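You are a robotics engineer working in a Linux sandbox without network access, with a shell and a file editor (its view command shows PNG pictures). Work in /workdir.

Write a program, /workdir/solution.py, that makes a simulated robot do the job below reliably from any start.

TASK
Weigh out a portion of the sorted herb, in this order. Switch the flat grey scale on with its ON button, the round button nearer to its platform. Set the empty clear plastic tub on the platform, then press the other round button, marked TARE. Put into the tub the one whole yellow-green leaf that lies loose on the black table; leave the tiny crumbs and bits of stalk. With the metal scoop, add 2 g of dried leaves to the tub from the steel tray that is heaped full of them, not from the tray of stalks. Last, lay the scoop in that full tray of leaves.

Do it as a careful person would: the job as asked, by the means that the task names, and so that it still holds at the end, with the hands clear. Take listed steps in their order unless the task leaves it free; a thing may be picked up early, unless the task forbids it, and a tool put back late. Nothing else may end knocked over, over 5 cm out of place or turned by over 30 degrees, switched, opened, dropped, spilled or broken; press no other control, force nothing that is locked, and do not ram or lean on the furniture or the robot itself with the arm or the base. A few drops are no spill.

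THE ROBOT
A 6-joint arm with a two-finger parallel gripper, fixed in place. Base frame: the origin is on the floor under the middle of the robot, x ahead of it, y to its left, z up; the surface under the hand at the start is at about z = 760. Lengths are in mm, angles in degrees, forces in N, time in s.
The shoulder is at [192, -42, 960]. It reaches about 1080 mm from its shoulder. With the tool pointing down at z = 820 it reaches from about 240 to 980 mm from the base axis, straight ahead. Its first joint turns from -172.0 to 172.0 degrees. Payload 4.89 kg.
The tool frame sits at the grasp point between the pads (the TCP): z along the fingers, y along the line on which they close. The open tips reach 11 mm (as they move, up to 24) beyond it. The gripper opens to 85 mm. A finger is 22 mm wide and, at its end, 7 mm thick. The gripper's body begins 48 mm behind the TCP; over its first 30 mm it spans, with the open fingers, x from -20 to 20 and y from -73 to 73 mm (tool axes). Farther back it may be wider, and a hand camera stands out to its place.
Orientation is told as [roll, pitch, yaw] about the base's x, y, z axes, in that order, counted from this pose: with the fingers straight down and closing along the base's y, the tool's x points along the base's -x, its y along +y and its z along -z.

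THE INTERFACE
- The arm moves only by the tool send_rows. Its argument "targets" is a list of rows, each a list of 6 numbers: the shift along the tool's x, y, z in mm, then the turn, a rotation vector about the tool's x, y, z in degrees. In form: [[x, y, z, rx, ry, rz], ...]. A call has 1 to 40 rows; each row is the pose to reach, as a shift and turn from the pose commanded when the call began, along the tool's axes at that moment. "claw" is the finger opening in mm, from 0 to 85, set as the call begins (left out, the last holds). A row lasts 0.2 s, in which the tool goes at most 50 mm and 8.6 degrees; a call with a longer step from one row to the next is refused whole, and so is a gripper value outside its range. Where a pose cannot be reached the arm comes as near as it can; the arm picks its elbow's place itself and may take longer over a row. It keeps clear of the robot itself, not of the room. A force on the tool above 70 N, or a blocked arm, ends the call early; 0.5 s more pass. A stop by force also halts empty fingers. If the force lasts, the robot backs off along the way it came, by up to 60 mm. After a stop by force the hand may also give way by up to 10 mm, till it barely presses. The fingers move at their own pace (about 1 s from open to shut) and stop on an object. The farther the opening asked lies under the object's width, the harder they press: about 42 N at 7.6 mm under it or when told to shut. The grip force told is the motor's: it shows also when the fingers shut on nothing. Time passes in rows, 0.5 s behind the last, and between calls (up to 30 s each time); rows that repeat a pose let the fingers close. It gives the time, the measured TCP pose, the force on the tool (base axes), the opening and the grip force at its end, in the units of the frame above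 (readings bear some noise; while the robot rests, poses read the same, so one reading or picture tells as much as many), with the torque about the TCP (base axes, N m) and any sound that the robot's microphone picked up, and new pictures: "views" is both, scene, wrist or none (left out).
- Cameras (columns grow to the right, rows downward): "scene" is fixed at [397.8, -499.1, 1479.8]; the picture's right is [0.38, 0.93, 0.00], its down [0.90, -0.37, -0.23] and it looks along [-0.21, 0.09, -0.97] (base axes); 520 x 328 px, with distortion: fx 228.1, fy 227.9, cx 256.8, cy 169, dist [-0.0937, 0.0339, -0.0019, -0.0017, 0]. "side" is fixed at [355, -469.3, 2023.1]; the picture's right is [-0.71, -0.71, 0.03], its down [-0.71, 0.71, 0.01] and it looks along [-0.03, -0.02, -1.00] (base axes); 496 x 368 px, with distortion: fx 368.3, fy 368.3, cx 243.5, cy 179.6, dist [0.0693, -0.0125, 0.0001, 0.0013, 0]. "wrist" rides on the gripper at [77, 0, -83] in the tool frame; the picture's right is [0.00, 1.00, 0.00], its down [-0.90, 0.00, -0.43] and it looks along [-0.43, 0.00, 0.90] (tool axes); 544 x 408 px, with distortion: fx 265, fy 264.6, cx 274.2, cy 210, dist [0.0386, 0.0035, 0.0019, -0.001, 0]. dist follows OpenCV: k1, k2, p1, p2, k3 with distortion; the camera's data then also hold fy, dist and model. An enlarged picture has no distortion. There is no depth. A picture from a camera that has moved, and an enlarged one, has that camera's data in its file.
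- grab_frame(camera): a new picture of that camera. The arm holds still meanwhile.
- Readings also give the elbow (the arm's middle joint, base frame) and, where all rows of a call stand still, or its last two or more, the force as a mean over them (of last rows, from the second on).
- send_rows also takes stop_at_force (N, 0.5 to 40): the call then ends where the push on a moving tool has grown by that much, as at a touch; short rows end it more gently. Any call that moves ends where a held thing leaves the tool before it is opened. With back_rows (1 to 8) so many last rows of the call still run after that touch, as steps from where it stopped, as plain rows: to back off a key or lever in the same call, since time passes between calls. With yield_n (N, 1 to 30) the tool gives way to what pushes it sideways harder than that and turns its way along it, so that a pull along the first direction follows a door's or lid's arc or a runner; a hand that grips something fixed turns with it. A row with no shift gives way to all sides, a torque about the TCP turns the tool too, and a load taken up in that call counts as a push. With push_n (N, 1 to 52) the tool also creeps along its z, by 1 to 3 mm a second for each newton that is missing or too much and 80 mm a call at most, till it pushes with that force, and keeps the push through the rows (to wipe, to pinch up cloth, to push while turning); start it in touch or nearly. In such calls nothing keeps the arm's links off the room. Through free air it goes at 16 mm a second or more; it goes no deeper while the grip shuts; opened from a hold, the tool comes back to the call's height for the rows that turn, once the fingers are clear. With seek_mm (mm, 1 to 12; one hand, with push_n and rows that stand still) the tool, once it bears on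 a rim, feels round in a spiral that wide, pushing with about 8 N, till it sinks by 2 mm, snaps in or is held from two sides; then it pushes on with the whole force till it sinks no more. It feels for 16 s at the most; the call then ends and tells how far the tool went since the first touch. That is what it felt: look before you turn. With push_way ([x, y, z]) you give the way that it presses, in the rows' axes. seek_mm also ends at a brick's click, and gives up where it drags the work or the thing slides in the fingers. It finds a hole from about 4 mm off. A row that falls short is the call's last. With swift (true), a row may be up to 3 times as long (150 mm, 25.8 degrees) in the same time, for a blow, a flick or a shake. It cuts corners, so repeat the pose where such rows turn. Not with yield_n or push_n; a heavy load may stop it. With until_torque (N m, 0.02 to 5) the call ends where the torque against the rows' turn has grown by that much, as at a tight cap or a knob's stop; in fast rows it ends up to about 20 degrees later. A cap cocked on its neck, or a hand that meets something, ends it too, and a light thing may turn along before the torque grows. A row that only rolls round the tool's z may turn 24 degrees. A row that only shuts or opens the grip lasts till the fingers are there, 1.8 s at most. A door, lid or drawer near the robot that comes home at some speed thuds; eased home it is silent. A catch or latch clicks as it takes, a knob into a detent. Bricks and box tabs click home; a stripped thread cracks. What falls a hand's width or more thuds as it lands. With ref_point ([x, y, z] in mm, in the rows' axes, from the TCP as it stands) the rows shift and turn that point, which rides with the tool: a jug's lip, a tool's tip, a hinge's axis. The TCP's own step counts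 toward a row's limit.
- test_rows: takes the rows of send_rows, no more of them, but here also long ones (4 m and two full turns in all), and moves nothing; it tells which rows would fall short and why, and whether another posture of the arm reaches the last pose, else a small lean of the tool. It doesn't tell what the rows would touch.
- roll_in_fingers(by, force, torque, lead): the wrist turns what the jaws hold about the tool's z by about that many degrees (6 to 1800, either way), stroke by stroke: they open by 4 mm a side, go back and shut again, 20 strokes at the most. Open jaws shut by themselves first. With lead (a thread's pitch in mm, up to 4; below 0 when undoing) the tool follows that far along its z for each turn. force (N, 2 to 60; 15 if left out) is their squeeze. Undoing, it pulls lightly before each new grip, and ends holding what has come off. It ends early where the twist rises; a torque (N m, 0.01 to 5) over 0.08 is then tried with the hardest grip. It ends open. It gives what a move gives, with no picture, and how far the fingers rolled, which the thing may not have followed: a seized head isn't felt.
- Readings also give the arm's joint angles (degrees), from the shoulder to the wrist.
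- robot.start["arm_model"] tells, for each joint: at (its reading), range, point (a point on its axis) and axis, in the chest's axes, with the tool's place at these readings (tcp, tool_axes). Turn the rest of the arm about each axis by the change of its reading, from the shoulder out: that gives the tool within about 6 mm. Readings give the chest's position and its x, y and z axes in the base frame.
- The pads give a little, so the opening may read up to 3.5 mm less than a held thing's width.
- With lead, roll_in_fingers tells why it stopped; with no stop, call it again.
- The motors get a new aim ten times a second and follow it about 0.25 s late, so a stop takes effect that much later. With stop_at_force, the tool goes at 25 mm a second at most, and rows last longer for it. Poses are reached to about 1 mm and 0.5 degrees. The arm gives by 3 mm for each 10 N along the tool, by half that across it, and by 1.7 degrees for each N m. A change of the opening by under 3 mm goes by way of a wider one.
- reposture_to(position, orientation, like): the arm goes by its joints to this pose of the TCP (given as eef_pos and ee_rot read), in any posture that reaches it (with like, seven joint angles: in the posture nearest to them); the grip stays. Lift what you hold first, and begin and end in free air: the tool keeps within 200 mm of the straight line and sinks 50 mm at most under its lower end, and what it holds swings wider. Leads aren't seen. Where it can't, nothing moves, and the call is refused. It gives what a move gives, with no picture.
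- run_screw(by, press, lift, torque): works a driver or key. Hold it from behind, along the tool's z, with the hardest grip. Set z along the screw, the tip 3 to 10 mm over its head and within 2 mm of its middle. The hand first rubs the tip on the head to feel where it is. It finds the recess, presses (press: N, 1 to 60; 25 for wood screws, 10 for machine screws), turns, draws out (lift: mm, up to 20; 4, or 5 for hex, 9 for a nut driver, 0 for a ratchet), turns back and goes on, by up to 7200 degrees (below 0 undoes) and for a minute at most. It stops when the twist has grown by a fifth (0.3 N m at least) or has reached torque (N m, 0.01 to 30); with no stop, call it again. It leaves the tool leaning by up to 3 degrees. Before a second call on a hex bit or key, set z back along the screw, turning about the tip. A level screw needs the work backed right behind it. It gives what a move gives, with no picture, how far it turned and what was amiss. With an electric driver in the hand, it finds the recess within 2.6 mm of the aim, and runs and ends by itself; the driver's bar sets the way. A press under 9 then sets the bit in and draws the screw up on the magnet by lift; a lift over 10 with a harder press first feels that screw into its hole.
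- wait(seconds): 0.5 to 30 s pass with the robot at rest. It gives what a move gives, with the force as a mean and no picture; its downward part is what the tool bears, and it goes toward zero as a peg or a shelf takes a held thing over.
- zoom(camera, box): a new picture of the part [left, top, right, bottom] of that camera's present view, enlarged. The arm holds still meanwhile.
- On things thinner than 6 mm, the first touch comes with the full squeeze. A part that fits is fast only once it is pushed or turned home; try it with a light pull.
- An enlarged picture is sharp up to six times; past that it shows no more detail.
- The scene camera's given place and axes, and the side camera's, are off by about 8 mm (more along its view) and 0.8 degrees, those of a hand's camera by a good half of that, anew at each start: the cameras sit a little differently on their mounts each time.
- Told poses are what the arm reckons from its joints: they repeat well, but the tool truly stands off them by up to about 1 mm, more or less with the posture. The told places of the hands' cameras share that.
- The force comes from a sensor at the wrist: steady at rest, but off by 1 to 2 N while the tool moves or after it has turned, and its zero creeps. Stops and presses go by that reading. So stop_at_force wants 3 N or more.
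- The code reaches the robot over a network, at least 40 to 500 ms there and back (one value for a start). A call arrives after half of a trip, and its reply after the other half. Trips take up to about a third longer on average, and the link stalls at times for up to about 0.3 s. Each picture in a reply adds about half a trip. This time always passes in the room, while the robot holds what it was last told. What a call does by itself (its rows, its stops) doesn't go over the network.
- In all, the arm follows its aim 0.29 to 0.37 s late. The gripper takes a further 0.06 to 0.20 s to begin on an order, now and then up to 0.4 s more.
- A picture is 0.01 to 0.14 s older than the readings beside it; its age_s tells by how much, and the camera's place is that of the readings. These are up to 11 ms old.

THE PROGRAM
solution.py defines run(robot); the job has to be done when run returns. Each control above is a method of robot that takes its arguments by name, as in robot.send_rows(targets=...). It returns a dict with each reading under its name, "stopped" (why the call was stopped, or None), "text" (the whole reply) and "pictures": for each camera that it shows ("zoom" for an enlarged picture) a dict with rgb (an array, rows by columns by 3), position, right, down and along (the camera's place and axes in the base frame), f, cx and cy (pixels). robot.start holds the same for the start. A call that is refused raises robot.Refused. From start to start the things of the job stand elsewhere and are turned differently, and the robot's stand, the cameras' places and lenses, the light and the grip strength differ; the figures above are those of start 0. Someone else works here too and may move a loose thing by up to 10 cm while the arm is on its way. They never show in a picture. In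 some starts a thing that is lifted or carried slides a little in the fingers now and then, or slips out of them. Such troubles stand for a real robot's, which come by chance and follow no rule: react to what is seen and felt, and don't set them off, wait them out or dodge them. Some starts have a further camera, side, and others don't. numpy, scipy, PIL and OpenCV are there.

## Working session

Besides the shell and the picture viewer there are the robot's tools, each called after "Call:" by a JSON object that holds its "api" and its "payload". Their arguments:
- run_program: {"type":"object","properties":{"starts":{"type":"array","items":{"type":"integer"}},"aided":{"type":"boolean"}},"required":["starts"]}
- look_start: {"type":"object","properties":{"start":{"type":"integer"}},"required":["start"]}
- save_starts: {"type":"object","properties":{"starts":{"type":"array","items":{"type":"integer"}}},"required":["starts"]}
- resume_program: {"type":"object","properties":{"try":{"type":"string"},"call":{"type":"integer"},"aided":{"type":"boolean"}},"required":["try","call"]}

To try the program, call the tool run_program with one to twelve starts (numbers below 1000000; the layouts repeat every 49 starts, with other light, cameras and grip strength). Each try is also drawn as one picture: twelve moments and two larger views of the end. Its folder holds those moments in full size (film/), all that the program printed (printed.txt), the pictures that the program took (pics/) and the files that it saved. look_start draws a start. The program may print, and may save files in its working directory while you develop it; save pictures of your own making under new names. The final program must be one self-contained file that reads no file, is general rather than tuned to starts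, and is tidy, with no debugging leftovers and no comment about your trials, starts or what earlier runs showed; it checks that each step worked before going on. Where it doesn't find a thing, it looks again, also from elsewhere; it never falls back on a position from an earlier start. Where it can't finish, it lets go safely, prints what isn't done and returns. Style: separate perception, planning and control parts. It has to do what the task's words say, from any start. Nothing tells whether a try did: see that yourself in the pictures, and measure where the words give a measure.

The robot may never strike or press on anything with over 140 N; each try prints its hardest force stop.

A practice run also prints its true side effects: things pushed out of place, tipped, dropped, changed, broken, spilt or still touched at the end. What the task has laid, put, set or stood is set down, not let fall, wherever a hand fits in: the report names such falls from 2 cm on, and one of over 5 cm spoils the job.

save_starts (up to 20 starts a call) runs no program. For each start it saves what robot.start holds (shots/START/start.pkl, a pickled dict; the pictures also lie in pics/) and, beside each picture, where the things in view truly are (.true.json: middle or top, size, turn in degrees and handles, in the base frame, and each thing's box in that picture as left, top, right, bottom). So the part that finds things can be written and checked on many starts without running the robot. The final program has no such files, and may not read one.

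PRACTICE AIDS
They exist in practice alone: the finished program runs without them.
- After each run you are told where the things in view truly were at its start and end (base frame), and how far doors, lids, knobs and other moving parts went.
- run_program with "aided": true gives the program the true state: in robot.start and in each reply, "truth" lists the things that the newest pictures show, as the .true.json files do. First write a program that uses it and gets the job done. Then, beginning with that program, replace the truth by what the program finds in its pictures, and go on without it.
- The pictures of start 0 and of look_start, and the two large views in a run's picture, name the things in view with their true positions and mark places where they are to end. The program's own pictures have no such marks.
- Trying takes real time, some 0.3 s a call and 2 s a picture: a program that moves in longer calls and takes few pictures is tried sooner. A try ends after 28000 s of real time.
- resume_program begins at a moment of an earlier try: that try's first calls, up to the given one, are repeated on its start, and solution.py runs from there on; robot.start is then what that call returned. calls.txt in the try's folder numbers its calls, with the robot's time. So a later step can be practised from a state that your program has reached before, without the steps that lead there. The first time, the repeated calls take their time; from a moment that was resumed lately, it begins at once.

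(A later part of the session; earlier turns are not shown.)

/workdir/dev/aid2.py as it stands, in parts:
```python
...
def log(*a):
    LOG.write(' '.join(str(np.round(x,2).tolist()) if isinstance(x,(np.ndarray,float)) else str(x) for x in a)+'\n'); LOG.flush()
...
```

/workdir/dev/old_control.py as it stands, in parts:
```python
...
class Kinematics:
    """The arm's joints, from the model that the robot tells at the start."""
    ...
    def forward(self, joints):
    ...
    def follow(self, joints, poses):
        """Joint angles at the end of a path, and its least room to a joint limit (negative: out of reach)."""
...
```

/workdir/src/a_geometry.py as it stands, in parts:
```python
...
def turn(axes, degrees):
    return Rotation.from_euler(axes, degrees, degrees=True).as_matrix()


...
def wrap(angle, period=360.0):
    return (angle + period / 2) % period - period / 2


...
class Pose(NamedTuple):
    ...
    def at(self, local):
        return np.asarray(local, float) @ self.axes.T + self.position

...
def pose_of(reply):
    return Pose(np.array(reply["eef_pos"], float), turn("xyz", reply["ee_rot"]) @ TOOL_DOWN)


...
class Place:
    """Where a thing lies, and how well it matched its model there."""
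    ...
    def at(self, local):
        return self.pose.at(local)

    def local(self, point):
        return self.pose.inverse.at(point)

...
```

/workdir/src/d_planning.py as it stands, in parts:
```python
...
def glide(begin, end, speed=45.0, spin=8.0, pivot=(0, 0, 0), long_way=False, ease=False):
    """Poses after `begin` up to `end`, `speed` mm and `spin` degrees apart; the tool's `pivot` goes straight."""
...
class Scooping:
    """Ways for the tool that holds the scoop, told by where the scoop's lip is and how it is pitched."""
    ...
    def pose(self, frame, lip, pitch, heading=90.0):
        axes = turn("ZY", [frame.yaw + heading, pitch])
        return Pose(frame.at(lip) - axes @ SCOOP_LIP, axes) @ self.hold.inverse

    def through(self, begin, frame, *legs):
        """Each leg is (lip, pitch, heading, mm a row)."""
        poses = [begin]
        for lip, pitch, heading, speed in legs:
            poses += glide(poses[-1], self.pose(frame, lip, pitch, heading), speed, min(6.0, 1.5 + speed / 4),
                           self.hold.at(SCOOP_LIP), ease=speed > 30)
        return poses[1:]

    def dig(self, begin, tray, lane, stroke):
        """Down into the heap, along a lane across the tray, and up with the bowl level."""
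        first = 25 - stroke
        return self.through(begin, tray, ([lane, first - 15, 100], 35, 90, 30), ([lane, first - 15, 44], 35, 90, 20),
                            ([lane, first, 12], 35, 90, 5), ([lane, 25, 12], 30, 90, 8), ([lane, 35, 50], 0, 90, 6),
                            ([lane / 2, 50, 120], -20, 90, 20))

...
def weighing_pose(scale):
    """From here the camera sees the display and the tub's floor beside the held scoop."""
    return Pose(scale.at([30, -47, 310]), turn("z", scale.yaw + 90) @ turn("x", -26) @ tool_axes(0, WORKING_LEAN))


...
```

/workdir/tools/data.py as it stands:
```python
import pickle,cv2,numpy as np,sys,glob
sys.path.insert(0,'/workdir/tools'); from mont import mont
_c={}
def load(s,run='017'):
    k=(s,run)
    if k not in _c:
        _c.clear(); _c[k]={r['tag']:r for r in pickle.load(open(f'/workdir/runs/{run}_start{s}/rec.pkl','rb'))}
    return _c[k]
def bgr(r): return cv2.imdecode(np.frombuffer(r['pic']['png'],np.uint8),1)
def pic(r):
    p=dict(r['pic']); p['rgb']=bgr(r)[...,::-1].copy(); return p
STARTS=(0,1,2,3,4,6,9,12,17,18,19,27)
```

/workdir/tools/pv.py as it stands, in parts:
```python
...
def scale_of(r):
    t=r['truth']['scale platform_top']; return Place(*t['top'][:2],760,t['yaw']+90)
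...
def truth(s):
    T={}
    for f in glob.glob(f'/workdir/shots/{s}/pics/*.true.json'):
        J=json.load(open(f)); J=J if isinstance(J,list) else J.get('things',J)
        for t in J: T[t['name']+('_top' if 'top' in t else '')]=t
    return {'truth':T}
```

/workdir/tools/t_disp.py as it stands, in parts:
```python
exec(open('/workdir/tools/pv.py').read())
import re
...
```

Call:
{"api": "run_program", "payload": {"starts": [0,3,7,19,26,35,1,17,29,22], "aided": true}}

```text
start 0: the program ran to its end; ended at 697 s after 306 calls; force stops 0; side effects: tub was dropped, not set down; something was spilt; picture: runs/020_start0/film.png
truly, at the start (base frame, mm): scale power button middle [190.0, -564.0, 777.0], slid to -0.0 (shut 0.0, open 2.0); weighing tub middle [-13.0, -790.0, 782.0], turned -51.0 degrees; scale platform top [269.0, -623.0, 781.0], turned -135.0 degrees; scale tare button middle [175.0, -549.0, 777.0], slid to -0.0 (shut 0.0, open 2.0); stemmed leaf middle [353.0, -508.0, 763.0], turned -1.0 degrees; tea scoop middle [479.0, -139.0, 777.0], turned -102.0 degrees; herb tray middle [661.0, -599.0, 782.0], turned -135.0 degrees; herb tray top [661.0, -599.0, 763.0], turned -135.0 degrees; kitchen scale middle [247.0, -601.0, 770.0], turned -135.0 degrees
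truly, at the end (base frame, mm): scale power button middle [190.0, -564.0, 777.0], slid to -0.0 (shut 0.0, open 2.0); weighing tub middle [339.0, -550.0, 798.0], turned -31.0 degrees; scale platform top [269.0, -623.0, 781.0], turned -135.0 degrees; scale tare button middle [175.0, -549.0, 777.0], slid to -0.0 (shut 0.0, open 2.0); stemmed leaf middle [359.0, -528.0, 778.0], turned -26.0 degrees; tea scoop middle [638.0, -591.0, 786.0], turned 168.0 degrees; herb tray middle [661.0, -599.0, 782.0], turned -135.0 degrees; herb tray top [661.0, -599.0, 763.0], turned -135.0 degrees; leaf crumb middle [447.0, -574.0, 761.0], turned -85.0 degrees; leaf crumb middle [585.0, -416.0, 761.0], turned -35.0 degrees; stalk tray middle [517.0, -779.0, 782.0], turned -135.0 degrees; leaf jar middle [798.0, -387.0, 886.0], turned -123.0 degrees; stalk end middle [639.0, -337.0, 761.0], turned -35.0 degrees; leaf crumb middle [836.0, -503.0, 761.0], turned -125.0 degrees; screw lid middle [880.0, -561.0, 772.0], turned -105.0 degrees; kitchen scale middle [247.0, -601.0, 770.0], turned -135.0 degrees
truly, parts that move: scale power button slides from 0 (shut) to 2 (open) mm: -0 at the start, -0 to 1.2 on the way, -0 at the end; scale tare button slides from 0 (shut) to 2 (open) mm: -0 at the start, -0 to -0 on the way, -0 at the end; syrup pump slides from 0 (shut) to 13 (open) mm: -0 at the start, -0 to -0 on the way, -0 at the end
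no tare [(22, 639), (22, 1560, 23, 2295), (22, 1490, 24, 3455), 'stopped in row 22: the arm was blocked (forearm on something outside); the commanded pose is now the measured one', 'a pose was out of reach', (40, 1981, None, 3973), (22, 667, None, 4449), (30, 342, None, 4691), 'stopped in row 21: the arm was blocked (forearm on something outside); the commanded pose is now the measured one', (30, 35, 19, 2617)]
done 696.7 306 112

start 3: the program ran to its end; ended at 315 s after 139 calls; force stops 0; side effects: none; picture: runs/020_start3/film.png
truly, at the start (base frame, mm): weighing tub middle [10.0, -629.0, 782.0], turned 127.0 degrees; scale platform top [305.0, -588.0, 781.0], turned -135.0 degrees; stemmed leaf middle [404.0, -453.0, 763.0], turned -30.0 degrees; tea scoop middle [595.0, -220.0, 777.0], turned -52.0 degrees; herb tray middle [697.0, -564.0, 782.0], turned -135.0 degrees; herb tray top [697.0, -564.0, 763.0], turned -135.0 degrees; stalk end middle [552.0, -422.0, 761.0], turned -100.0 degrees; leaf crumb middle [482.0, -539.0, 761.0], turned -85.0 degrees; leaf jar middle [834.0, -351.0, 886.0], turned -123.0 degrees; stalk end middle [424.0, -569.0, 761.0], turned 15.0 degrees; kitchen scale middle [283.0, -566.0, 770.0], turned -135.0 degrees
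truly, at the end (base frame, mm): scale power button middle [226.0, -529.0, 777.0], slid to -0.0 (shut 0.0, open 2.0); weighing tub middle [306.0, -588.0, 803.0], turned 135.0 degrees; scale platform top [305.0, -588.0, 781.0], turned -135.0 degrees; scale tare button middle [210.0, -514.0, 777.0], slid to -0.0 (shut 0.0, open 2.0); stemmed leaf middle [272.0, -607.0, 787.0], turned -76.0 degrees; tea scoop middle [672.0, -553.0, 789.0], turned 169.0 degrees; herb tray middle [697.0, -564.0, 782.0], turned -135.0 degrees; herb tray top [697.0, -564.0, 763.0], turned -135.0 degrees; leaf crumb middle [482.0, -539.0, 761.0], turned -85.0 degrees; leaf crumb middle [621.0, -380.0, 761.0], turned -35.0 degrees; leaf crumb middle [686.0, -368.0, 761.0], turned -115.0 degrees; stalk tray middle [552.0, -744.0, 782.0], turned -135.0 degrees; stalk end middle [424.0, -569.0, 761.0], turned 15.0 degrees; leaf jar middle [834.0, -351.0, 886.0], turned -123.0 degrees; leaf crumb middle [871.0, -468.0, 761.0], turned -125.0 degrees; screw lid middle [916.0, -525.0, 772.0], turned -105.0 degrees
truly, parts that move: scale power button slides from 0 (shut) to 2 (open) mm: -0 at the start, -0 to 1.3 on the way, -0 at the end; scale tare button slides from 0 (shut) to 2 (open) mm: -0 at the start, -0 to -0 on the way, -0 at the end; syrup pump slides from 0 (shut) to 13 (open) mm: -0 at the start, -0 to -0 on the way, -0 at the end
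no tare [(22, 635), (22, 1650, 23, 2423), (15, 1016, 24, 3386), (22, 1289, 24, 4954), (30, 1330, 25, 5908)]
done 315.3 139 61

start 7: the program ran to its end; ended at 136 s after 90 calls; force stops 0; side effects: scoop is still touched; whole leaf was dropped, not set down; stemmed leaf was let fall 6 cm into its place; picture: runs/020_start7/film.png
truly, at the start (base frame, mm): scale power button middle [584.0, -265.0, 777.0], slid to -0.0 (shut 0.0, open 2.0); weighing tub middle [524.0, -568.0, 782.0], turned -118.0 degrees; scale platform top [681.0, -250.0, 781.0], turned -90.0 degrees; scale tare button middle [562.0, -265.0, 777.0], slid to -0.0 (shut 0.0, open 2.0); stemmed leaf middle [573.0, -134.0, 763.0], turned -165.0 degrees; tea scoop middle [617.0, 23.0, 777.0], turned 150.0 degrees; herb tray middle [941.0, 44.0, 782.0], turned -90.0 degrees; herb tray top [941.0, 44.0, 763.0], turned -90.0 degrees; kitchen scale middle [650.0, -250.0, 770.0], turned -90.0 degrees
truly, at the end (base frame, mm): scale power button middle [584.0, -265.0, 777.0], slid to -0.0 (shut 0.0, open 2.0); weighing tub middle [684.0, -251.0, 803.0], turned 179.0 degrees; scale platform top [681.0, -250.0, 781.0], turned -90.0 degrees; scale tare button middle [562.0, -265.0, 777.0], slid to -0.0 (shut 0.0, open 2.0); stemmed leaf middle [664.0, -291.0, 787.0], turned -162.0 degrees; tea scoop middle [621.0, 34.0, 802.0], turned 164.0 degrees; herb tray middle [941.0, 44.0, 782.0], turned -90.0 degrees; herb tray top [941.0, 44.0, 763.0], turned -90.0 degrees; stalk end middle [739.0, 42.0, 761.0], turned -55.0 degrees; leaf crumb middle [758.0, 120.0, 761.0], turned 10.0 degrees; stalk end middle [752.0, -152.0, 761.0], turned 60.0 degrees; kitchen scale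 middle [650.0, -250.0, 770.0], turned -90.0 degrees; leaf jar middle [888.0, 291.0, 886.0], turned -78.0 degrees; leaf crumb middle [800.0, -330.0, 761.0], turned -80.0 degrees; stalk tray middle [966.0, -185.0, 782.0], turned -90.0 degrees
truly, parts that move: scale power button slides from 0 (shut) to 2 (open) mm: -0 at the start, -0 to 1.2 on the way, -0 at the end; scale tare button slides from 0 (shut) to 2 (open) mm: -0 at the start, -0 to -0 on the way, -0 at the end; syrup pump slides from 0 (shut) to 13 (open) mm: -0 at the start, -0 to -0 on the way, -0 at the end
FAILED a pose was out of reach 135.7

start 19: the program ran to its end; ended at 361 s after 155 calls; force stops 0; side effects: none; picture: runs/020_start19/film.png
truly, at the start (base frame, mm): weighing tub middle [524.0, -605.0, 782.0], turned -100.0 degrees; scale platform top [631.0, -250.0, 781.0], turned -90.0 degrees; scale tare button middle [512.0, -265.0, 777.0], slid to -0.0 (shut 0.0, open 2.0); stemmed leaf middle [538.0, -29.0, 763.0], turned 157.0 degrees; tea scoop middle [568.0, -108.0, 777.0], turned 7.0 degrees; herb tray middle [891.0, 44.0, 782.0], turned -90.0 degrees; herb tray top [891.0, 44.0, 763.0], turned -90.0 degrees
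truly, at the end (base frame, mm): scale power button middle [534.0, -265.0, 777.0], slid to -0.0 (shut 0.0, open 2.0); weighing tub middle [634.0, -249.0, 803.0], turned -1.0 degrees; scale platform top [631.0, -250.0, 781.0], turned -90.0 degrees; scale tare button middle [512.0, -265.0, 777.0], slid to -0.0 (shut 0.0, open 2.0); stemmed leaf middle [637.0, -284.0, 787.0], turned 160.0 degrees; tea scoop middle [865.0, 34.0, 792.0], turned -139.0 degrees; herb tray middle [890.0, 44.0, 782.0], turned -91.0 degrees; herb tray top [890.0, 44.0, 763.0], turned -91.0 degrees; leaf crumb middle [702.0, -10.0, 761.0], turned 70.0 degrees; stalk tray middle [916.0, -185.0, 782.0], turned -90.0 degrees; stalk end middle [702.0, -152.0, 761.0], turned 60.0 degrees; leaf jar middle [838.0, 291.0, 886.0], turned -78.0 degrees; screw lid middle [1019.0, 226.0, 772.0], turned -60.0 degrees; kitchen scale middle [600.0, -250.0, 770.0], turned -90.0 degrees; brown tea jar middle [988.0, 388.0, 886.0], turned -82.0 degrees; ikat cloth middle [1103.0, -290.0, 1099.0], its own corners [[1108.0, 308.0, 770.0], [1103.0, -916.0, 768.0], [1106.0, -930.0, 1422.0], [1106.0, 423.0, 1422.0]], 3% lying open
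truly, parts that move: scale tare button slides from 0 (shut) to 2 (open) mm: -0 at the start, -0 to 1.3 on the way, -0 at the end; scale power button slides from 0 (shut) to 2 (open) mm: -0 at the start, -0 to 1.2 on the way, -0 at the end; syrup pump slides from 0 (shut) to 13 (open) mm: -0 at the start, -0 to -0 on the way, -0 at the end
tare [(0, 637), (40, 2543, 2, 3528), (30, 1329, 3, 4939)]
done 360.5 155 71

start 26: the program ran to its end; ended at 641 s after 303 calls; force stops 0; side effects: something was spilt; picture: runs/020_start26/film.png
truly, at the start (base frame, mm): scale power button middle [226.0, -529.0, 777.0], slid to -0.0 (shut 0.0, open 2.0); weighing tub middle [33.0, -650.0, 782.0], turned 175.0 degrees; scale platform top [305.0, -588.0, 781.0], turned -135.0 degrees; scale tare button middle [210.0, -514.0, 777.0], slid to -0.0 (shut 0.0, open 2.0); stemmed leaf middle [348.0, -469.0, 763.0], turned 124.0 degrees; tea scoop middle [424.0, -297.0, 777.0], turned -47.0 degrees; herb tray middle [697.0, -563.0, 782.0], turned -135.0 degrees; herb tray top [697.0, -563.0, 763.0], turned -135.0 degrees
truly, at the end (base frame, mm): scale power button middle [226.0, -529.0, 777.0], slid to -0.0 (shut 0.0, open 2.0); weighing tub middle [372.0, -504.0, 797.0], turned 135.0 degrees; scale platform top [305.0, -588.0, 781.0], turned -135.0 degrees; scale tare button middle [210.0, -514.0, 777.0], slid to -0.0 (shut 0.0, open 2.0); stemmed leaf middle [352.0, -529.0, 787.0], turned 95.0 degrees; tea scoop middle [591.0, -543.0, 803.0], turned -134.0 degrees; herb tray middle [697.0, -563.0, 782.0], turned -135.0 degrees; herb tray top [697.0, -563.0, 763.0], turned -135.0 degrees; stalk end middle [425.0, -569.0, 761.0], turned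 15.0 degrees; leaf jar middle [834.0, -351.0, 886.0], turned -123.0 degrees; stalk tray middle [552.0, -743.0, 782.0], turned -135.0 degrees
truly, parts that move: scale power button slides from 0 (shut) to 2 (open) mm: -0 at the start, -0 to 1.2 on the way, -0 at the end; scale tare button slides from 0 (shut) to 2 (open) mm: -0 at the start, -0 to 1.2 on the way, -0 at the end
FAILED the scoop was not found 640.8

start 35: the program ran to its end; ended at 532 s after 248 calls; force stops 0; side effects: none; picture: runs/020_start35/film.png
truly, at the start (base frame, mm): scale power button middle [584.0, -315.0, 777.0], slid to -0.0 (shut 0.0, open 2.0); weighing tub middle [533.0, -573.0, 782.0], turned 60.0 degrees; scale platform top [681.0, -300.0, 781.0], turned -90.0 degrees; scale tare button middle [562.0, -315.0, 777.0], slid to -0.0 (shut 0.0, open 2.0); stemmed leaf middle [705.0, -177.0, 763.0], turned 18.0 degrees; tea scoop middle [666.0, -28.0, 777.0], turned 71.0 degrees; herb tray middle [941.0, -6.0, 782.0], turned -90.0 degrees; herb tray top [941.0, -6.0, 763.0], turned -90.0 degrees; stalk end middle [739.0, -8.0, 761.0], turned -55.0 degrees; stalk end middle [752.0, -202.0, 761.0], turned 60.0 degrees; kitchen scale middle [650.0, -300.0, 770.0], turned -90.0 degrees; stalk end middle [740.0, 164.0, 761.0], turned 10.0 degrees; leaf jar middle [888.0, 241.0, 886.0], turned -78.0 degrees; stalk tray middle [966.0, -235.0, 782.0], turned -90.0 degrees
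truly, at the end (base frame, mm): scale power button middle [584.0, -315.0, 777.0], slid to -0.0 (shut 0.0, open 2.0); weighing tub middle [683.0, -300.0, 803.0], turned 1.0 degrees; scale platform top [681.0, -300.0, 781.0], turned -90.0 degrees; scale tare button middle [562.0, -315.0, 777.0], slid to -0.0 (shut 0.0, open 2.0); stemmed leaf middle [684.0, -338.0, 787.0], turned 49.0 degrees; tea scoop middle [915.0, -14.0, 787.0], turned -145.0 degrees; herb tray middle [941.0, -6.0, 782.0], turned -90.0 degrees; herb tray top [941.0, -6.0, 763.0], turned -90.0 degrees; leaf crumb middle [772.0, -140.0, 761.0], turned -40.0 degrees; leaf crumb middle [758.0, 70.0, 761.0], turned 10.0 degrees; stalk tray middle [966.0, -235.0, 782.0], turned -90.0 degrees; leaf jar middle [888.0, 241.0, 886.0], turned -78.0 degrees; stalk end middle [752.0, -202.0, 761.0], turned 60.0 degrees; screw lid middle [1069.0, 176.0, 772.0], turned -60.0 degrees; kitchen scale middle [650.0, -300.0, 770.0], turned -90.0 degrees; screw lid middle [1038.0, 338.0, 1003.0], turned -82.0 degrees
truly, parts that move: scale power button slides from 0 (shut) to 2 (open) mm: -0 at the start, -0 to 1.4 on the way, -0 at the end; scale tare button slides from 0 (shut) to 2 (open) mm: -0 at the start, -0 to -0 on the way, -0 at the end; syrup pump slides from 0 (shut) to 13 (open) mm: -0 at the start, -0 to -0 on the way, -0 at the end
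no tare [(22, 635), (22, 213, 22, 956), (40, 1276, 23, 2536), (22, 1328, None, 3612), (40, 1098, None, 4292), 'a pose was out of reach', (40, 888, 26, 4734)]
done 531.9 248 98

start 1: the program ran to its end; ended at 126 s after 80 calls; force stops 0; side effects: none; picture: runs/020_start1/film.png
truly, at the start (base frame, mm): scale power button middle [484.0, -315.0, 777.0], slid to -0.0 (shut 0.0, open 2.0); weighing tub middle [484.0, -551.0, 782.0], turned 96.0 degrees; scale platform top [581.0, -300.0, 781.0], turned -90.0 degrees; scale tare button middle [462.0, -315.0, 777.0], slid to -0.0 (shut 0.0, open 2.0); stemmed leaf middle [605.0, -164.0, 763.0], turned -108.0 degrees; tea scoop middle [438.0, -159.0, 777.0], turned -4.0 degrees; herb tray middle [841.0, -6.0, 782.0], turned -90.0 degrees; herb tray top [841.0, -6.0, 763.0], turned -90.0 degrees; kitchen scale middle [550.0, -300.0, 770.0], turned -90.0 degrees; small screw lid middle [660.0, -640.0, 767.0], turned -90.0 degrees
truly, at the end (base frame, mm): scale power button middle [484.0, -315.0, 777.0], slid to -0.0 (shut 0.0, open 2.0); weighing tub middle [584.0, -300.0, 803.0], turned 180.0 degrees; scale platform top [581.0, -300.0, 781.0], turned -90.0 degrees; scale tare button middle [462.0, -315.0, 777.0], slid to -0.0 (shut 0.0, open 2.0); stemmed leaf middle [585.0, -333.0, 787.0], turned -106.0 degrees; tea scoop middle [533.0, -154.0, 777.0], turned -1.0 degrees; herb tray middle [841.0, -6.0, 782.0], turned -90.0 degrees; herb tray top [841.0, -6.0, 763.0], turned -90.0 degrees; leaf crumb middle [672.0, -140.0, 761.0], turned -40.0 degrees; stalk end middle [652.0, -202.0, 761.0], turned 60.0 degrees; kitchen scale middle [550.0, -300.0, 770.0], turned -90.0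 degrees; stalk end middle [639.0, -8.0, 761.0], turned -55.0 degrees; leaf crumb middle [658.0, 70.0, 761.0], turned 10.0 degrees; leaf crumb middle [700.0, -380.0, 761.0], turned -80.0 degrees; stalk tray middle [866.0, -235.0, 782.0], turned -90.0 degrees; stalk end middle [640.0, 164.0, 761.0], turned 10.0 degrees
truly, parts that move: scale power button slides from 0 (shut) to 2 (open) mm: -0 at the start, -0 to 1.2 on the way, -0 at the end; scale tare button slides from 0 (shut) to 2 (open) mm: -0 at the start, -0 to -0 on the way, -0 at the end; syrup pump slides from 0 (shut) to 13 (open) mm: -0 at the start, -0 to -0 on the way, -0 at the end
FAILED there is no way to grip the scoop 126.0

start 17: the program ran to its end; ended at 387 s after 167 calls; force stops 0; side effects: none; picture: runs/020_start17/film.png
truly, at the start (base frame, mm): scale power button middle [190.0, -635.0, 777.0], slid to -0.0 (shut 0.0, open 2.0); weighing tub middle [-1.0, -849.0, 782.0], turned 35.0 degrees; scale platform top [270.0, -694.0, 781.0], turned -135.0 degrees; scale tare button middle [175.0, -620.0, 777.0], slid to -0.0 (shut 0.0, open 2.0); stemmed leaf middle [387.0, -470.0, 763.0], turned -19.0 degrees; tea scoop middle [411.0, -336.0, 777.0], turned -38.0 degrees; herb tray middle [661.0, -670.0, 782.0], turned -135.0 degrees; herb tray top [661.0, -670.0, 763.0], turned -135.0 degrees; kitchen scale middle [248.0, -672.0, 770.0], turned -135.0 degrees
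truly, at the end (base frame, mm): scale power button middle [190.0, -635.0, 777.0], slid to -0.0 (shut 0.0, open 2.0); weighing tub middle [270.0, -695.0, 803.0], turned -45.0 degrees; scale platform top [270.0, -694.0, 781.0], turned -135.0 degrees; scale tare button middle [175.0, -620.0, 777.0], slid to -0.0 (shut 0.0, open 2.0); stemmed leaf middle [239.0, -724.0, 787.0], turned -14.0 degrees; tea scoop middle [639.0, -660.0, 789.0], turned 167.0 degrees; herb tray middle [661.0, -669.0, 782.0], turned -135.0 degrees; herb tray top [661.0, -669.0, 763.0], turned -135.0 degrees; leaf crumb middle [447.0, -645.0, 761.0], turned -85.0 degrees; leaf crumb middle [586.0, -486.0, 761.0], turned -35.0 degrees; leaf crumb middle [651.0, -474.0, 761.0], turned -115.0 degrees; stalk tray middle [517.0, -849.0, 782.0], turned -135.0 degrees; leaf jar middle [798.0, -457.0, 886.0], turned -123.0 degrees; leaf crumb middle [836.0, -574.0, 761.0], turned -125.0 degrees; screw lid middle [880.0, -631.0, 772.0], turned -105.0 degrees; kitchen scale middle [248.0, -672.0, 770.0], turned -135.0 degrees
truly, parts that move: scale power button slides from 0 (shut) to 2 (open) mm: -0 at the start, -0 to 1.3 on the way, -0 at the end; scale tare button slides from 0 (shut) to 2 (open) mm: -0 at the start, -0 to 1.3 on the way, -0 at the end; syrup pump slides from 0 (shut) to 13 (open) mm: -0 at the start, -0 to -0 on the way, -0 at the end
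tare [(0, 636), (22, 898, 0, 1706), (15, 983, 0, 2801), (22, 837, 2, 3394), (30, 1150, 2, 4264), (30, 1612, 3, 5711)]
done 387.1 167 74

start 29: the program ran to its end; ended at 215 s after 127 calls; force stops 0; side effects: none; picture: runs/020_start29/film.png
truly, at the start (base frame, mm): scale power button middle [190.0, -494.0, 777.0], slid to -0.0 (shut 0.0, open 2.0); weighing tub middle [2.0, -641.0, 782.0], turned -22.0 degrees; scale platform top [269.0, -552.0, 781.0], turned -135.0 degrees; scale tare button middle [175.0, -478.0, 777.0], slid to -0.0 (shut 0.0, open 2.0); stemmed leaf middle [411.0, -475.0, 763.0], turned -76.0 degrees; tea scoop middle [578.0, -150.0, 777.0], turned 7.0 degrees; herb tray middle [661.0, -528.0, 782.0], turned -135.0 degrees; herb tray top [661.0, -528.0, 763.0], turned -135.0 degrees; kitchen scale middle [247.0, -530.0, 770.0], turned -135.0 degrees; small screw lid middle [85.0, -849.0, 767.0], turned -135.0 degrees
truly, at the end (base frame, mm): scale power button middle [190.0, -494.0, 777.0], slid to -0.0 (shut 0.0, open 2.0); weighing tub middle [269.0, -553.0, 803.0], turned -45.0 degrees; scale platform top [269.0, -552.0, 781.0], turned -135.0 degrees; scale tare button middle [175.0, -478.0, 777.0], slid to -0.0 (shut 0.0, open 2.0); stemmed leaf middle [244.0, -576.0, 787.0], turned -77.0 degrees; tea scoop middle [436.0, -341.0, 777.0], turned -136.0 degrees; herb tray middle [661.0, -528.0, 782.0], turned -135.0 degrees; herb tray top [661.0, -528.0, 763.0], turned -135.0 degrees; stalk end middle [389.0, -533.0, 761.0], turned 15.0 degrees; leaf crumb middle [447.0, -503.0, 761.0], turned -85.0 degrees; kitchen scale middle [247.0, -530.0, 770.0], turned -135.0 degrees; leaf crumb middle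 [489.0, -433.0, 761.0], turned 25.0 degrees; stalk end middle [516.0, -387.0, 761.0], turned -100.0 degrees; leaf crumb middle [297.0, -693.0, 761.0], turned -125.0 degrees; leaf crumb middle [585.0, -345.0, 761.0], turned -35.0 degrees; stalk tray middle [517.0, -708.0, 782.0], turned -135.0 degrees
truly, parts that move: scale power button slides from 0 (shut) to 2 (open) mm: -0 at the start, -0 to 1.3 on the way, -0 at the end; scale tare button slides from 0 (shut) to 2 (open) mm: -0 at the start, -0 to 1.2 on the way, -0 at the end; syrup pump slides from 0 (shut) to 13 (open) mm: -0 at the start, -0 to -0 on the way, -0 at the end
FAILED it slipped out of the fingers 214.5

start 22: the program ran to its end; ended at 297 s after 135 calls; force stops 0; side effects: none; picture: runs/020_start22/film.png
truly, at the start (base frame, mm): scale power button middle [534.0, -265.0, 777.0], slid to -0.0 (shut 0.0, open 2.0); weighing tub middle [482.0, -581.0, 782.0], turned 112.0 degrees; scale platform top [631.0, -250.0, 781.0], turned -90.0 degrees; scale tare button middle [512.0, -265.0, 777.0], slid to -0.0 (shut 0.0, open 2.0); stemmed leaf middle [653.0, -80.0, 763.0], turned -109.0 degrees; tea scoop middle [461.0, 58.0, 777.0], turned -3.0 degrees; herb tray middle [891.0, 44.0, 782.0], turned -90.0 degrees; herb tray top [891.0, 44.0, 763.0], turned -90.0 degrees; kitchen scale middle [600.0, -250.0, 770.0], turned -90.0 degrees
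truly, at the end (base frame, mm): scale power button middle [534.0, -265.0, 777.0], slid to -0.0 (shut 0.0, open 2.0); weighing tub middle [632.0, -250.0, 803.0], turned -179.0 degrees; scale platform top [631.0, -250.0, 781.0], turned -90.0 degrees; scale tare button middle [512.0, -265.0, 777.0], slid to -0.0 (shut 0.0, open 2.0); stemmed leaf middle [635.0, -286.0, 787.0], turned -112.0 degrees; tea scoop middle [869.0, 33.0, 791.0], turned -146.0 degrees; herb tray middle [891.0, 44.0, 782.0], turned -90.0 degrees; herb tray top [891.0, 44.0, 763.0], turned -90.0 degrees; leaf crumb middle [722.0, -90.0, 761.0], turned -40.0 degrees; leaf crumb middle [708.0, 120.0, 761.0], turned 10.0 degrees; leaf crumb middle [745.0, 175.0, 761.0], turned -70.0 degrees; stalk tray middle [916.0, -185.0, 782.0], turned -90.0 degrees; stalk end middle [702.0, -152.0, 761.0], turned 60.0 degrees; leaf jar middle [838.0, 291.0, 886.0], turned -78.0 degrees; leaf crumb middle [947.0, 235.0, 761.0], turned -80.0 degrees; screw lid middle [1019.0, 226.0, 772.0], turned -60.0 degrees
truly, parts that move: scale power button slides from 0 (shut) to 2 (open) mm: -0 at the start, -0 to 1.2 on the way, -0 at the end; scale tare button slides from 0 (shut) to 2 (open) mm: -0 at the start, -0 to 1.3 on the way, -0 at the end; syrup pump slides from 0 (shut) to 13 (open) mm: -0 at the start, -0 to -0 on the way, -0 at the end
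tare [(0, 641), (15, 1285, 0, 1939), (30, 1534, 2, 3230), (22, 1304, 3, 4678)]
done 296.5 135 62
```

```bash
cd /workdir && cat > tools/lg.sh <<'EOF'
#!/bin/sh
# lg.sh run_dir from_regex nlines
grep -v '^     no:' runs/$1/log.txt | sed -n "/$2/,\$p" | head -${3:-40} | cut -c1-${4:-170}
EOF
chmod +x tools/lg.sh; tools/lg.sh 020_start0 '> take_scoop' 75
```

```text
176s #127 > take_scoop
176s #127 > seek scoop
180s #129 p41   find_scoop = P(476,-154,28 y78 p0 r12 s0.71)
180s #129 p41   seek = P(476,-154,28 y78 p0 r12 s0.71)
180s #129 > close_in scoop
186s #132 p42   find_scoop = P(475,-154,28 y78 p0 r11 s0.70)
189s #133 p43   find_scoop = P(475,-155,28 y78 p0 r11 s0.74)
192s #134 p44   find_scoop = P(475,-155,28 y78 p0 r10 s0.71)
192s #134 p44   close_in = [Grasp(Pose[467.5, -186.1, 788.0][180.0, -30.0, 77.9] c0 fTrue),P(475,-155,28 y78 p0 r10 s0.71)]
194s #135 p44   grip = 23.70
198s #137 p44   grip = 19.20
203s #139 p45   scoop_in_hand = Pose[18.9, 1.9, 11.5][-166.0, -28.7, 1.9]
208s #141 p47   read_display = 22
208s #141 p47   herb_area_in_tub = 639.45
227s #146 p49   scoop_in_hand = Pose[18.8, 1.8, 10.1][-169.0, -25.7, 2.5]
227s #146 p49   load_area = 1559.61
234s #148 p51   scoop_in_hand = Pose[18.5, 1.9, 10.1][-167.4, -24.9, 2.5]
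249s #153 p53   read_display = 23
249s #153 p53   herb_area_in_tub = 2294.67
268s #158 p55   scoop_in_hand = Pose[18.4, 1.3, 10.5][-171.5, -24.6, 2.4]
268s #158 p55   load_area = 1490.25
275s #160 p57   scoop_in_hand = Pose[17.9, 0.7, 11.1][-173.5, -24.2, 1.9]
290s #165 p59   read_display = 24
290s #165 p59   herb_area_in_tub = 3454.99
309s #170 p61   scoop_in_hand = Pose[17.4, 0.1, 11.5][-174.0, -22.8, 1.9]
309s #170 p61   load_area = 1177.89
315s #172 p63   scoop_in_hand = Pose[16.9, 0.1, 12.0][-173.9, -22.3, 1.9]
   stop: stopped in row 22: the arm was blocked (forearm on something outside); the commanded pose  [281.7, -560.9, 937.2] [0.5, -1.5, -1.4]
mishap stopped in row 22: the arm was blocked (forearm on something outside); the commanded pose is now the measured one
321s #173 > let_go
321s #173 > park_scoop
   stop: stopped in row 9: the force on the tool changed by as much as was asked; the commanded pos [420.8, -405.3, 795.0] [-0.1, 0.1, -1.8]
334s #177 p63   grip = 36.00
337s #179 p63   grip = 45.90
338s #180 > take_scoop
338s #180 > seek scoop
342s #182 p64   find_scoop = P(433,-389,28 y46 p0 r-12 s0.65)
342s #182 p64   seek = P(433,-389,28 y46 p0 r-12 s0.65)
342s #182 > close_in scoop
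348s #185 p65   find_scoop = P(433,-389,28 y46 p0 r-12 s0.66)
352s #186 p66   find_scoop = P(433,-389,28 y46 p0 r-11 s0.71)
355s #187 p67   find_scoop = P(433,-390,28 y46 p0 r-10 s0.70)
355s #187 p67   close_in = [Grasp(Pose[411.6, -413.6, 788.0][180.0, -30.0, 46.0] c0 fTrue),P(433,-390,28 y46 p0 r-10 s0.70)]
357s #188 p67   grip = 23.70
361s #190 p67   grip = 19.20
363s #192 p68   scoop_in_hand = Pose[19.1, -3.4, 11.0][167.2, -28.9, -0.7]
mishap a pose was out of reach
376s #194 > let_go
376s #194 > park_scoop
   stop: stopped in row 10: the force on the tool changed by as much as was asked; the commanded po [422.0, -408.9, 788.8] [0.1, 0.1, 1.0]
386s #198 p68   grip = 36.30
389s #200 p68   grip = 46.50
390s #201 > take_scoop
390s #201 > seek scoop
394s #203 p69   find_scoop = P(439,-394,28 y44 p0 r11 s0.67)
394s #203 p69   seek = P(439,-394,28 y44 p0 r11 s0.67)
394s #203 > close_in scoop
400s #206 p70   find_scoop = P(438,-393,28 y44 p0 r12 s0.63)
404s #207 p71   find_scoop = P(438,-394,28 y44 p0 r11 s0.65)
407s #208 p72   find_scoop = P(438,-394,28 y45 p0 r11 s0.63)
407s #208 p72   close_in = [Grasp(Pose[414.6, -415.4, 788.0][180.0, -30.0, 44.5] c0 fTrue),P(438,-394,28 y45 p0 r11 s0.63)]
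409s #209 p72   grip = 23.70
413s #211 p72   grip = 19.20
415s #213 p73   scoop_in_hand = Pose[19.0, 1.6, 11.5][-168.8, -28.7, 1.4]
435s #218 p75   scoop_in_hand = Pose[18.8, 2.0, 11.6][-168.8, -28.6, 2.0]
435s #218 p75   load_area = 1981.03
442s #220 p77   scoop_in_hand = Pose[18.6, 2.0, 11.6][-168.7, -28.3, 2.3]
456s #225 p79   read_display = None
456s #225 p79   herb_area_in_tub = 3972.92
476s #230 p81   scoop_in_hand = Pose[18.9, 0.4, 10.5][-174.1, -27.1, 1.8]
476s #230 p81   load_area = 666.95
482s #232 p83   scoop_in_hand = Pose[18.2, 0.4, 11.1][-175.0, -26.4, 1.9]
497s #237 p85   read_display = None
497s #237 p85   herb_area_in_tub = 4449.20
517s #242 p87   scoop_in_hand = Pose[18.1, -1.1, 12.7][179.5, -30.5, 1.1]
```

View /workdir/runs/020_start0/film.png

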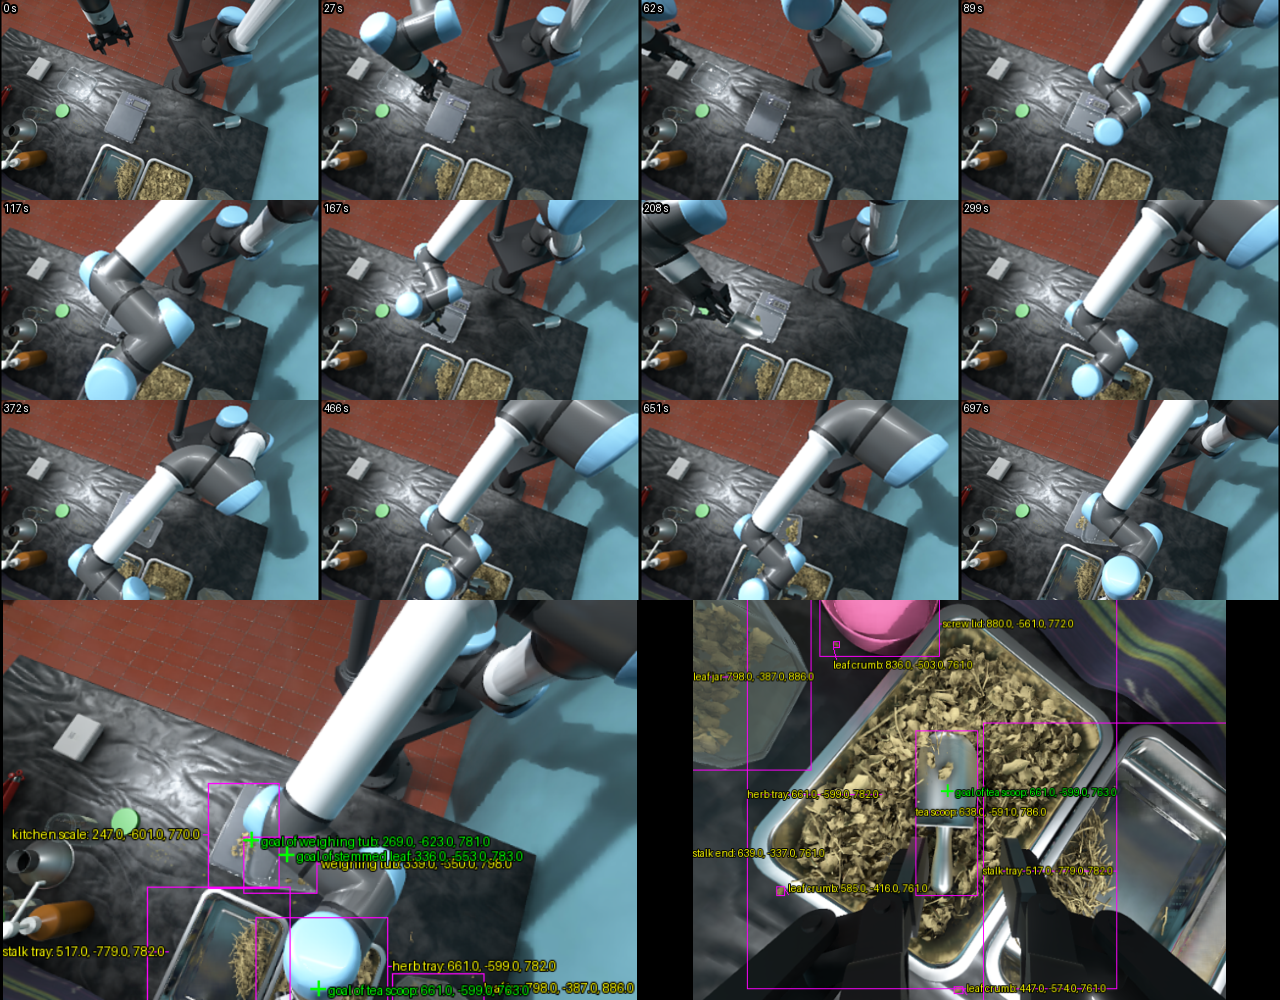

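```bash
cd /workdir && sed -n 1,75p dev/old_control.py; python3 - <<'EOF'
import pickle
s=pickle.load(open('/workdir/shots/0/start.pkl','rb')); print(s['arm_model']); print([k for k in s])
EOF
grep -n 'stop:\|mishap' runs/020_start{0,7,26,35,29}/log.txt | grep -v 'changed by as much' | cut -c1-220
```

```text
# ======================================================================================================
# Control
# ======================================================================================================

class Kinematics:
    """The arm's joints, from the model that the robot tells at the start."""

    def __init__(self, start):
        model = start["arm_model"]
        self.used = [k for k, axis in enumerate(model["axis"]) if np.linalg.norm(axis) > 0.5]
        chest, axes = np.array(start["chest position"]), np.array(start["chest axes"])
        self.points = np.array(model["point"])[self.used] @ axes + chest
        self.axes = np.array(model["axis"])[self.used] @ axes
        self.limits = np.array(model["range"])[self.used]
        self.rest = np.array(model["at"])[self.used]
        self.tcp = np.array(model["tcp"]) @ axes + chest
        self.tool = Rotation.from_matrix((np.array(model["tool_axes"]) @ axes).T).as_matrix()

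    def forward(self, joints):
        spin, shift, points, axes = np.eye(3), np.zeros(3), [], []
        for point, axis, angle in zip(self.points, self.axes, np.radians(joints - self.rest)):
            points.append(spin @ point + shift)
            axes.append(spin @ axis)
            step = cv2.Rodrigues(axis * angle)[0]
            spin, shift = spin @ step, shift + spin @ (point - step @ point)
        return spin @ self.tcp + shift, spin @ self.tool, np.array(points), np.array(axes)

    def follow(self, joints, poses):
        """Joint angles at the end of a path, and its least room to a joint limit (negative: out of reach)."""
        room = np.inf
        for position, axes in poses:
            for _ in range(12):
                tcp, tool, pivots, spins = self.forward(joints)
                error = np.r_[position - tcp, 300 * cv2.Rodrigues(axes @ tool.T)[0].ravel()]
                if np.linalg.norm(error) < 0.5:
                    break
                jacobian = np.vstack([np.cross(spins, tcp - pivots).T, 300 * spins.T])
                step = np.linalg.solve(jacobian.T @ jacobian + 25 * np.eye(len(joints)), jacobian.T @ error)
                joints = joints + np.clip(np.degrees(step), -15, 15)
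            else:
                room = min(room, -np.linalg.norm(error))
            room = min(room, np.min(joints - self.limits[:, 0]), np.min(self.limits[:, 1] - joints))
        return joints, room


class Dropped(Exception):
    """What the fingers held has left them."""


class Arm:
    """Moves the tool between poses in the base frame and keeps track of the commanded pose."""

    MAX_ROWS = 40

    def __init__(self, robot):
        self.robot = robot
        self.kinematics = Kinematics(robot.start)
        self.reply = robot.start
        self.position, self.axes = pose_of(robot.start)

    @property
    def joints(self):
        return np.array(self.reply["joint angles"], float)[self.kinematics.used]

    @property
    def width(self):
        return self.reply["width"]

    def _line(self, position, axes, speed, spin, pivot=(0, 0, 0), long_way=False, ease=False):
        """Poses from the present one to the given one; the point `pivot` of the tool goes straight."""
        relative = Rotation.from_matrix(axes @ self.axes.T).as_quat()
        twist = wrap(2 * np.degrees(np.arctan2(relative[2], relative[3])))
        swing = Rotation.from_matrix(turn("z", -twist) @ axes @ self.axes.T).as_rotvec()
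        if long_way:
{'at': [-107.62, 3.63, 0.0, 103.53, 107.12, 89.99, -107.65], 'range': [[-170.0, 170.0], [-95.0, 112.0], [0.0, 0.0], [2.0, 164.0], [-66.0, 273.0], [-170.0, 170.0], [-175.0, 175.0]], 'point': [[60.0, 0.0, 0.0], [191.5, -41.8, 0.0], [191.5, -41.8, 0.0], [58.5, -27.7, 424.1], [-54.8, -384.7, 308.5], [66.2, -423.2, 308.5], [36.0, -518.4, 208.5]], 'axis': [[0.0, 0.0, 1.0], [0.9531, -0.3027, 0.0], [0.0, 0.0, 0.0], [0.9531, -0.3027, 0.0], [-0.9531, 0.3027, 0.0], [0.3027, 0.9531, 0.0005], [0.0004, 0.0004, -1.0]], 'slides': [False, False, False, False, False, False, False], 'tcp': [36.0, -518.4, 66.4], 'tool_axes': [[-1.0, -0.0005, -0.0004], [-0.0005, 1.0, 0.0004], [0.0004, 0.0004, -1.0]]}
['stopped', 'text', 'time_s', 'eef_pos', 'ee_rot', 'wrist_force', 'moment', 'width', 'gripper_force', 'joint angles', 'elbow', 'chest position', 'chest axes', 'pictures', 'arm_model']
runs/020_start0/log.txt:101:   stop: stopped in row 3: the held thing left the tool; the commanded pose is now the measured one [356.0, -506.5, 801.1] [0.4, 0.3, 0.6]
runs/020_start0/log.txt:144:   stop: stopped in row 22: the arm was blocked (forearm on something outside); the commanded pose  [281.7, -560.9, 937.2] [0.5, -1.5, -1.4]
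runs/020_start0/log.txt:145:mishap stopped in row 22: the arm was blocked (forearm on something outside); the commanded pose is now the measured one
runs/020_start0/log.txt:163:mishap a pose was out of reach
runs/020_start0/log.txt:199:   stop: stopped in row 21: the arm was blocked (forearm on something outside); the commanded pose  [306.0, -588.3, 939.4] [0.6, -2.3, -2.4]
runs/020_start0/log.txt:200:mishap stopped in row 21: the arm was blocked (forearm on something outside); the commanded pose is now the measured one
runs/020_start0/log.txt:217:   stop: stopped in row 1: the held thing left the tool; the commanded pose is now the measured one [412.4, -413.3, 813.1] [-0.4, 0.0, -0.9]
runs/020_start7/log.txt:69:   stop: stopped in row 18: the held thing left the tool; the commanded pose is now the measured on [684.2, -286.0, 841.0] [0.2, -0.4, -0.8]
runs/020_start26/log.txt:83:   stop: stopped in row 3: the held thing left the tool; the commanded pose is now the measured one [345.8, -464.1, 796.9] [-0.1, -0.4, -0.1]
runs/020_start26/log.txt:131:mishap a pose was out of reach
runs/020_start26/log.txt:164:   stop: stopped in row 37: the held thing left the tool; the commanded pose is now the measured on [579.6, -547.1, 850.7] [0.0, -0.3, 0.0]
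runs/020_start26/log.txt:165:mishap it slipped out of the fingers
runs/020_start35/log.txt:69:   stop: stopped in row 3: the held thing left the tool; the commanded pose is now the measured one [707.3, -174.7, 795.9] [-0.3, -1.0, -0.8]
runs/020_start35/log.txt:160:mishap a pose was out of reach
runs/020_start29/log.txt:112:   stop: stopped in row 10: the held thing left the tool; the commanded pose is now the measured on [351.2, -447.3, 913.3] [-1.7, -0.1, -0.7]
```

```bash
cd /workdir && cat > tools/kin.py <<'EOF'
exec(open('/workdir/tools/pv.py').read()); exec(open('/workdir/src/d_planning.py').read())
_s=open('/workdir/dev/old_control.py').read(); exec(_s[:_s.index('class Dropped')])
HOLD=Pose(np.array([18.9,0,11.5]),turn('xyz',[180,-28.7,0]))
def setup(s):
    st=pickle.load(open(f'/workdir/shots/{s}/start.pkl','rb')); K=Kinematics(st); S=scale_of(truth(s))
    S=S if S.local([0,0,760])[0]<0 else replace(S,yaw=wrap(S.yaw+180))
    return K,S,Place(*S.at([260,294,0])[:2],760,S.yaw),pose_of(st),np.array(st['joint angles'])[K.used]
def trace(K,q,poses):
    Q=[];R=[];H=[]
    for p in poses:
        q,r=K.follow(q,[p]); pts=K.forward(q)[2]; Q.append(q);R.append(r);H.append(pts[3:5,2].min()-760)
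    return np.array(Q),np.array(R),np.array(H)
def home(K,S,p0,q0):
    goal=Scooping(HOLD).pose(S,[-50,380,130],0)
    for lw in (False,True):
        Q,R,H=trace(K,q0,glide(p0,goal,long_way=lw))
        if R[-1]>0: return goal,Q[-1]
EOF
cat > tools/t_kin.py <<'EOF'
exec(open('/workdir/tools/kin.py').read())
seen={}
for s in range(36):
    K,S,Y,p0,q0=setup(s); key=(round(S.x/10),round(S.y/10),round(S.yaw))
    seen.setdefault(key,[]).append(s)
print(len(seen))
sc=Scooping(HOLD)
for key,ss in sorted(seen.items(),key=lambda e:(e[0][2],e[0][0],e[0][1])):
    K,S,Y,p0,q0=setup(ss[0]); g,q=home(K,S,p0,q0)
    out=[]
    for lane in (-95,-30,30):
        P=sc.dig(g,Y,lane,40); Q,R,H=trace(K,q,P); out.append(f'{R.min():.0f}/e{Q[:,2].min():.0f}')
    P=sc.through(g,S,([5,0,130],-5,90,35)); Q,R,H=trace(K,q,P); g2,q2=P[-1],Q[-1]
    for hd,pt in ((105,115),(75,115),(90,100),(80,105),(70,105)):
        P=sc.through(g2,S,([5,-15,85],30,(90+hd)/2,25),([5,-15,72],65,hd,20),([5,-20,75],pt,hd,20)); Q,R,H=trace(K,q2,P); out.append(f'{R.min():.0f}/h{H.min():.0f}/e{Q[:,2].min():.0f}')
    Q,R,H=trace(K,q2,glide(g2,weighing_pose(S))); out.append(f'look {R.min():.0f}/e{Q[:,2].min():.0f}')
    print(ss[:3],S.local([0,0,760])[:2].round(),round(S.yaw),*out)
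EOF
python3 tools/t_kin.py
```

```text
14
[18] [-581.  250.] -45 52/e62 51/e53 41/e43 23/h95/e65 -6/h229/e67 16/h203/e66 5/h208/e66 4/h275/e66 look 64/e66
[6, 17] [-682.  300.] -45 10/e12 -67/e1 -183/e4 25/h95/e27 -6/h184/e32 17/h200/e30 6/h199/e31 4/h265/e31 look 29/e31
[0, 9, 21] [-631.  250.] -45 46/e48 34/e36 17/e19 22/h95/e55 -5/h240/e57 15/h206/e56 4/h215/e57 5/h282/e57 look 55/e57
[29] [-581.  200.] -45 50/e67 50/e58 44/e46 17/h95/e73 -3/h271/e75 13/h215/e74 4/h239/e75 6/h299/e75 look 72/e74
[2, 28, 30] [-681.  250.] -45 25/e27 -15/e-5 -161/e-14 20/h95/e43 -5/h250/e46 14/h209/e44 4/h222/e45 5/h288/e45 look 43/e45
[3, 11, 14] [-631.  200.] -45 51/e53 40/e42 20/e22 16/h95/e64 -2/h277/e66 12/h218/e65 4/h245/e66 7/h303/e66 look 64/e66
[34] [-681.  200.] -45 33/e35 13/e15 -137/e-14 15/h95/e53 -2/h280/e56 12/h221/e55 4/h250/e56 7/h305/e56 look 54/e56
[1] [-581.  300.] 0 50/e65 50/e57 46/e48 23/h95/e67 -6/h209/e68 17/h200/e67 5/h202/e68 4/h268/e68 look 65/e67
[5, 12, 25] [-581.  250.] 0 48/e70 48/e62 48/e51 19/h95/e75 -4/h264/e77 14/h211/e76 4/h231/e76 6/h295/e76 look 74/e76
[16] [-581.  200.] 0 46/e74 46/e66 46/e52 12/h96/e82 1/h288/e84 11/h229/e83 4/h267/e84 8/h313/e84 look 73/e83
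[8, 13, 20] [-631.  300.] 0 50/e52 39/e41 26/e28 23/h95/e57 -6/h230/e59 16/h203/e58 5/h209/e59 4/h276/e59 look 56/e58
[15, 19, 22] [-631.  250.] 0 55/e57 46/e48 30/e32 17/h95/e66 -3/h270/e68 13/h215/e67 4/h238/e68 6/h299/e68 look 66/e68
[10, 35] [-681.  300.] 0 32/e34 12/e14 -167/e-9 21/h95/e46 -5/h240/e49 15/h206/e47 4/h216/e48 5/h283/e48 look 46/e48
[4, 7] [-681.  250.] 0 40/e42 24/e26 -107/e-14 16/h95/e56 -2/h275/e59 12/h218/e57 4/h244/e58 7/h302/e58 look 56/e58
```

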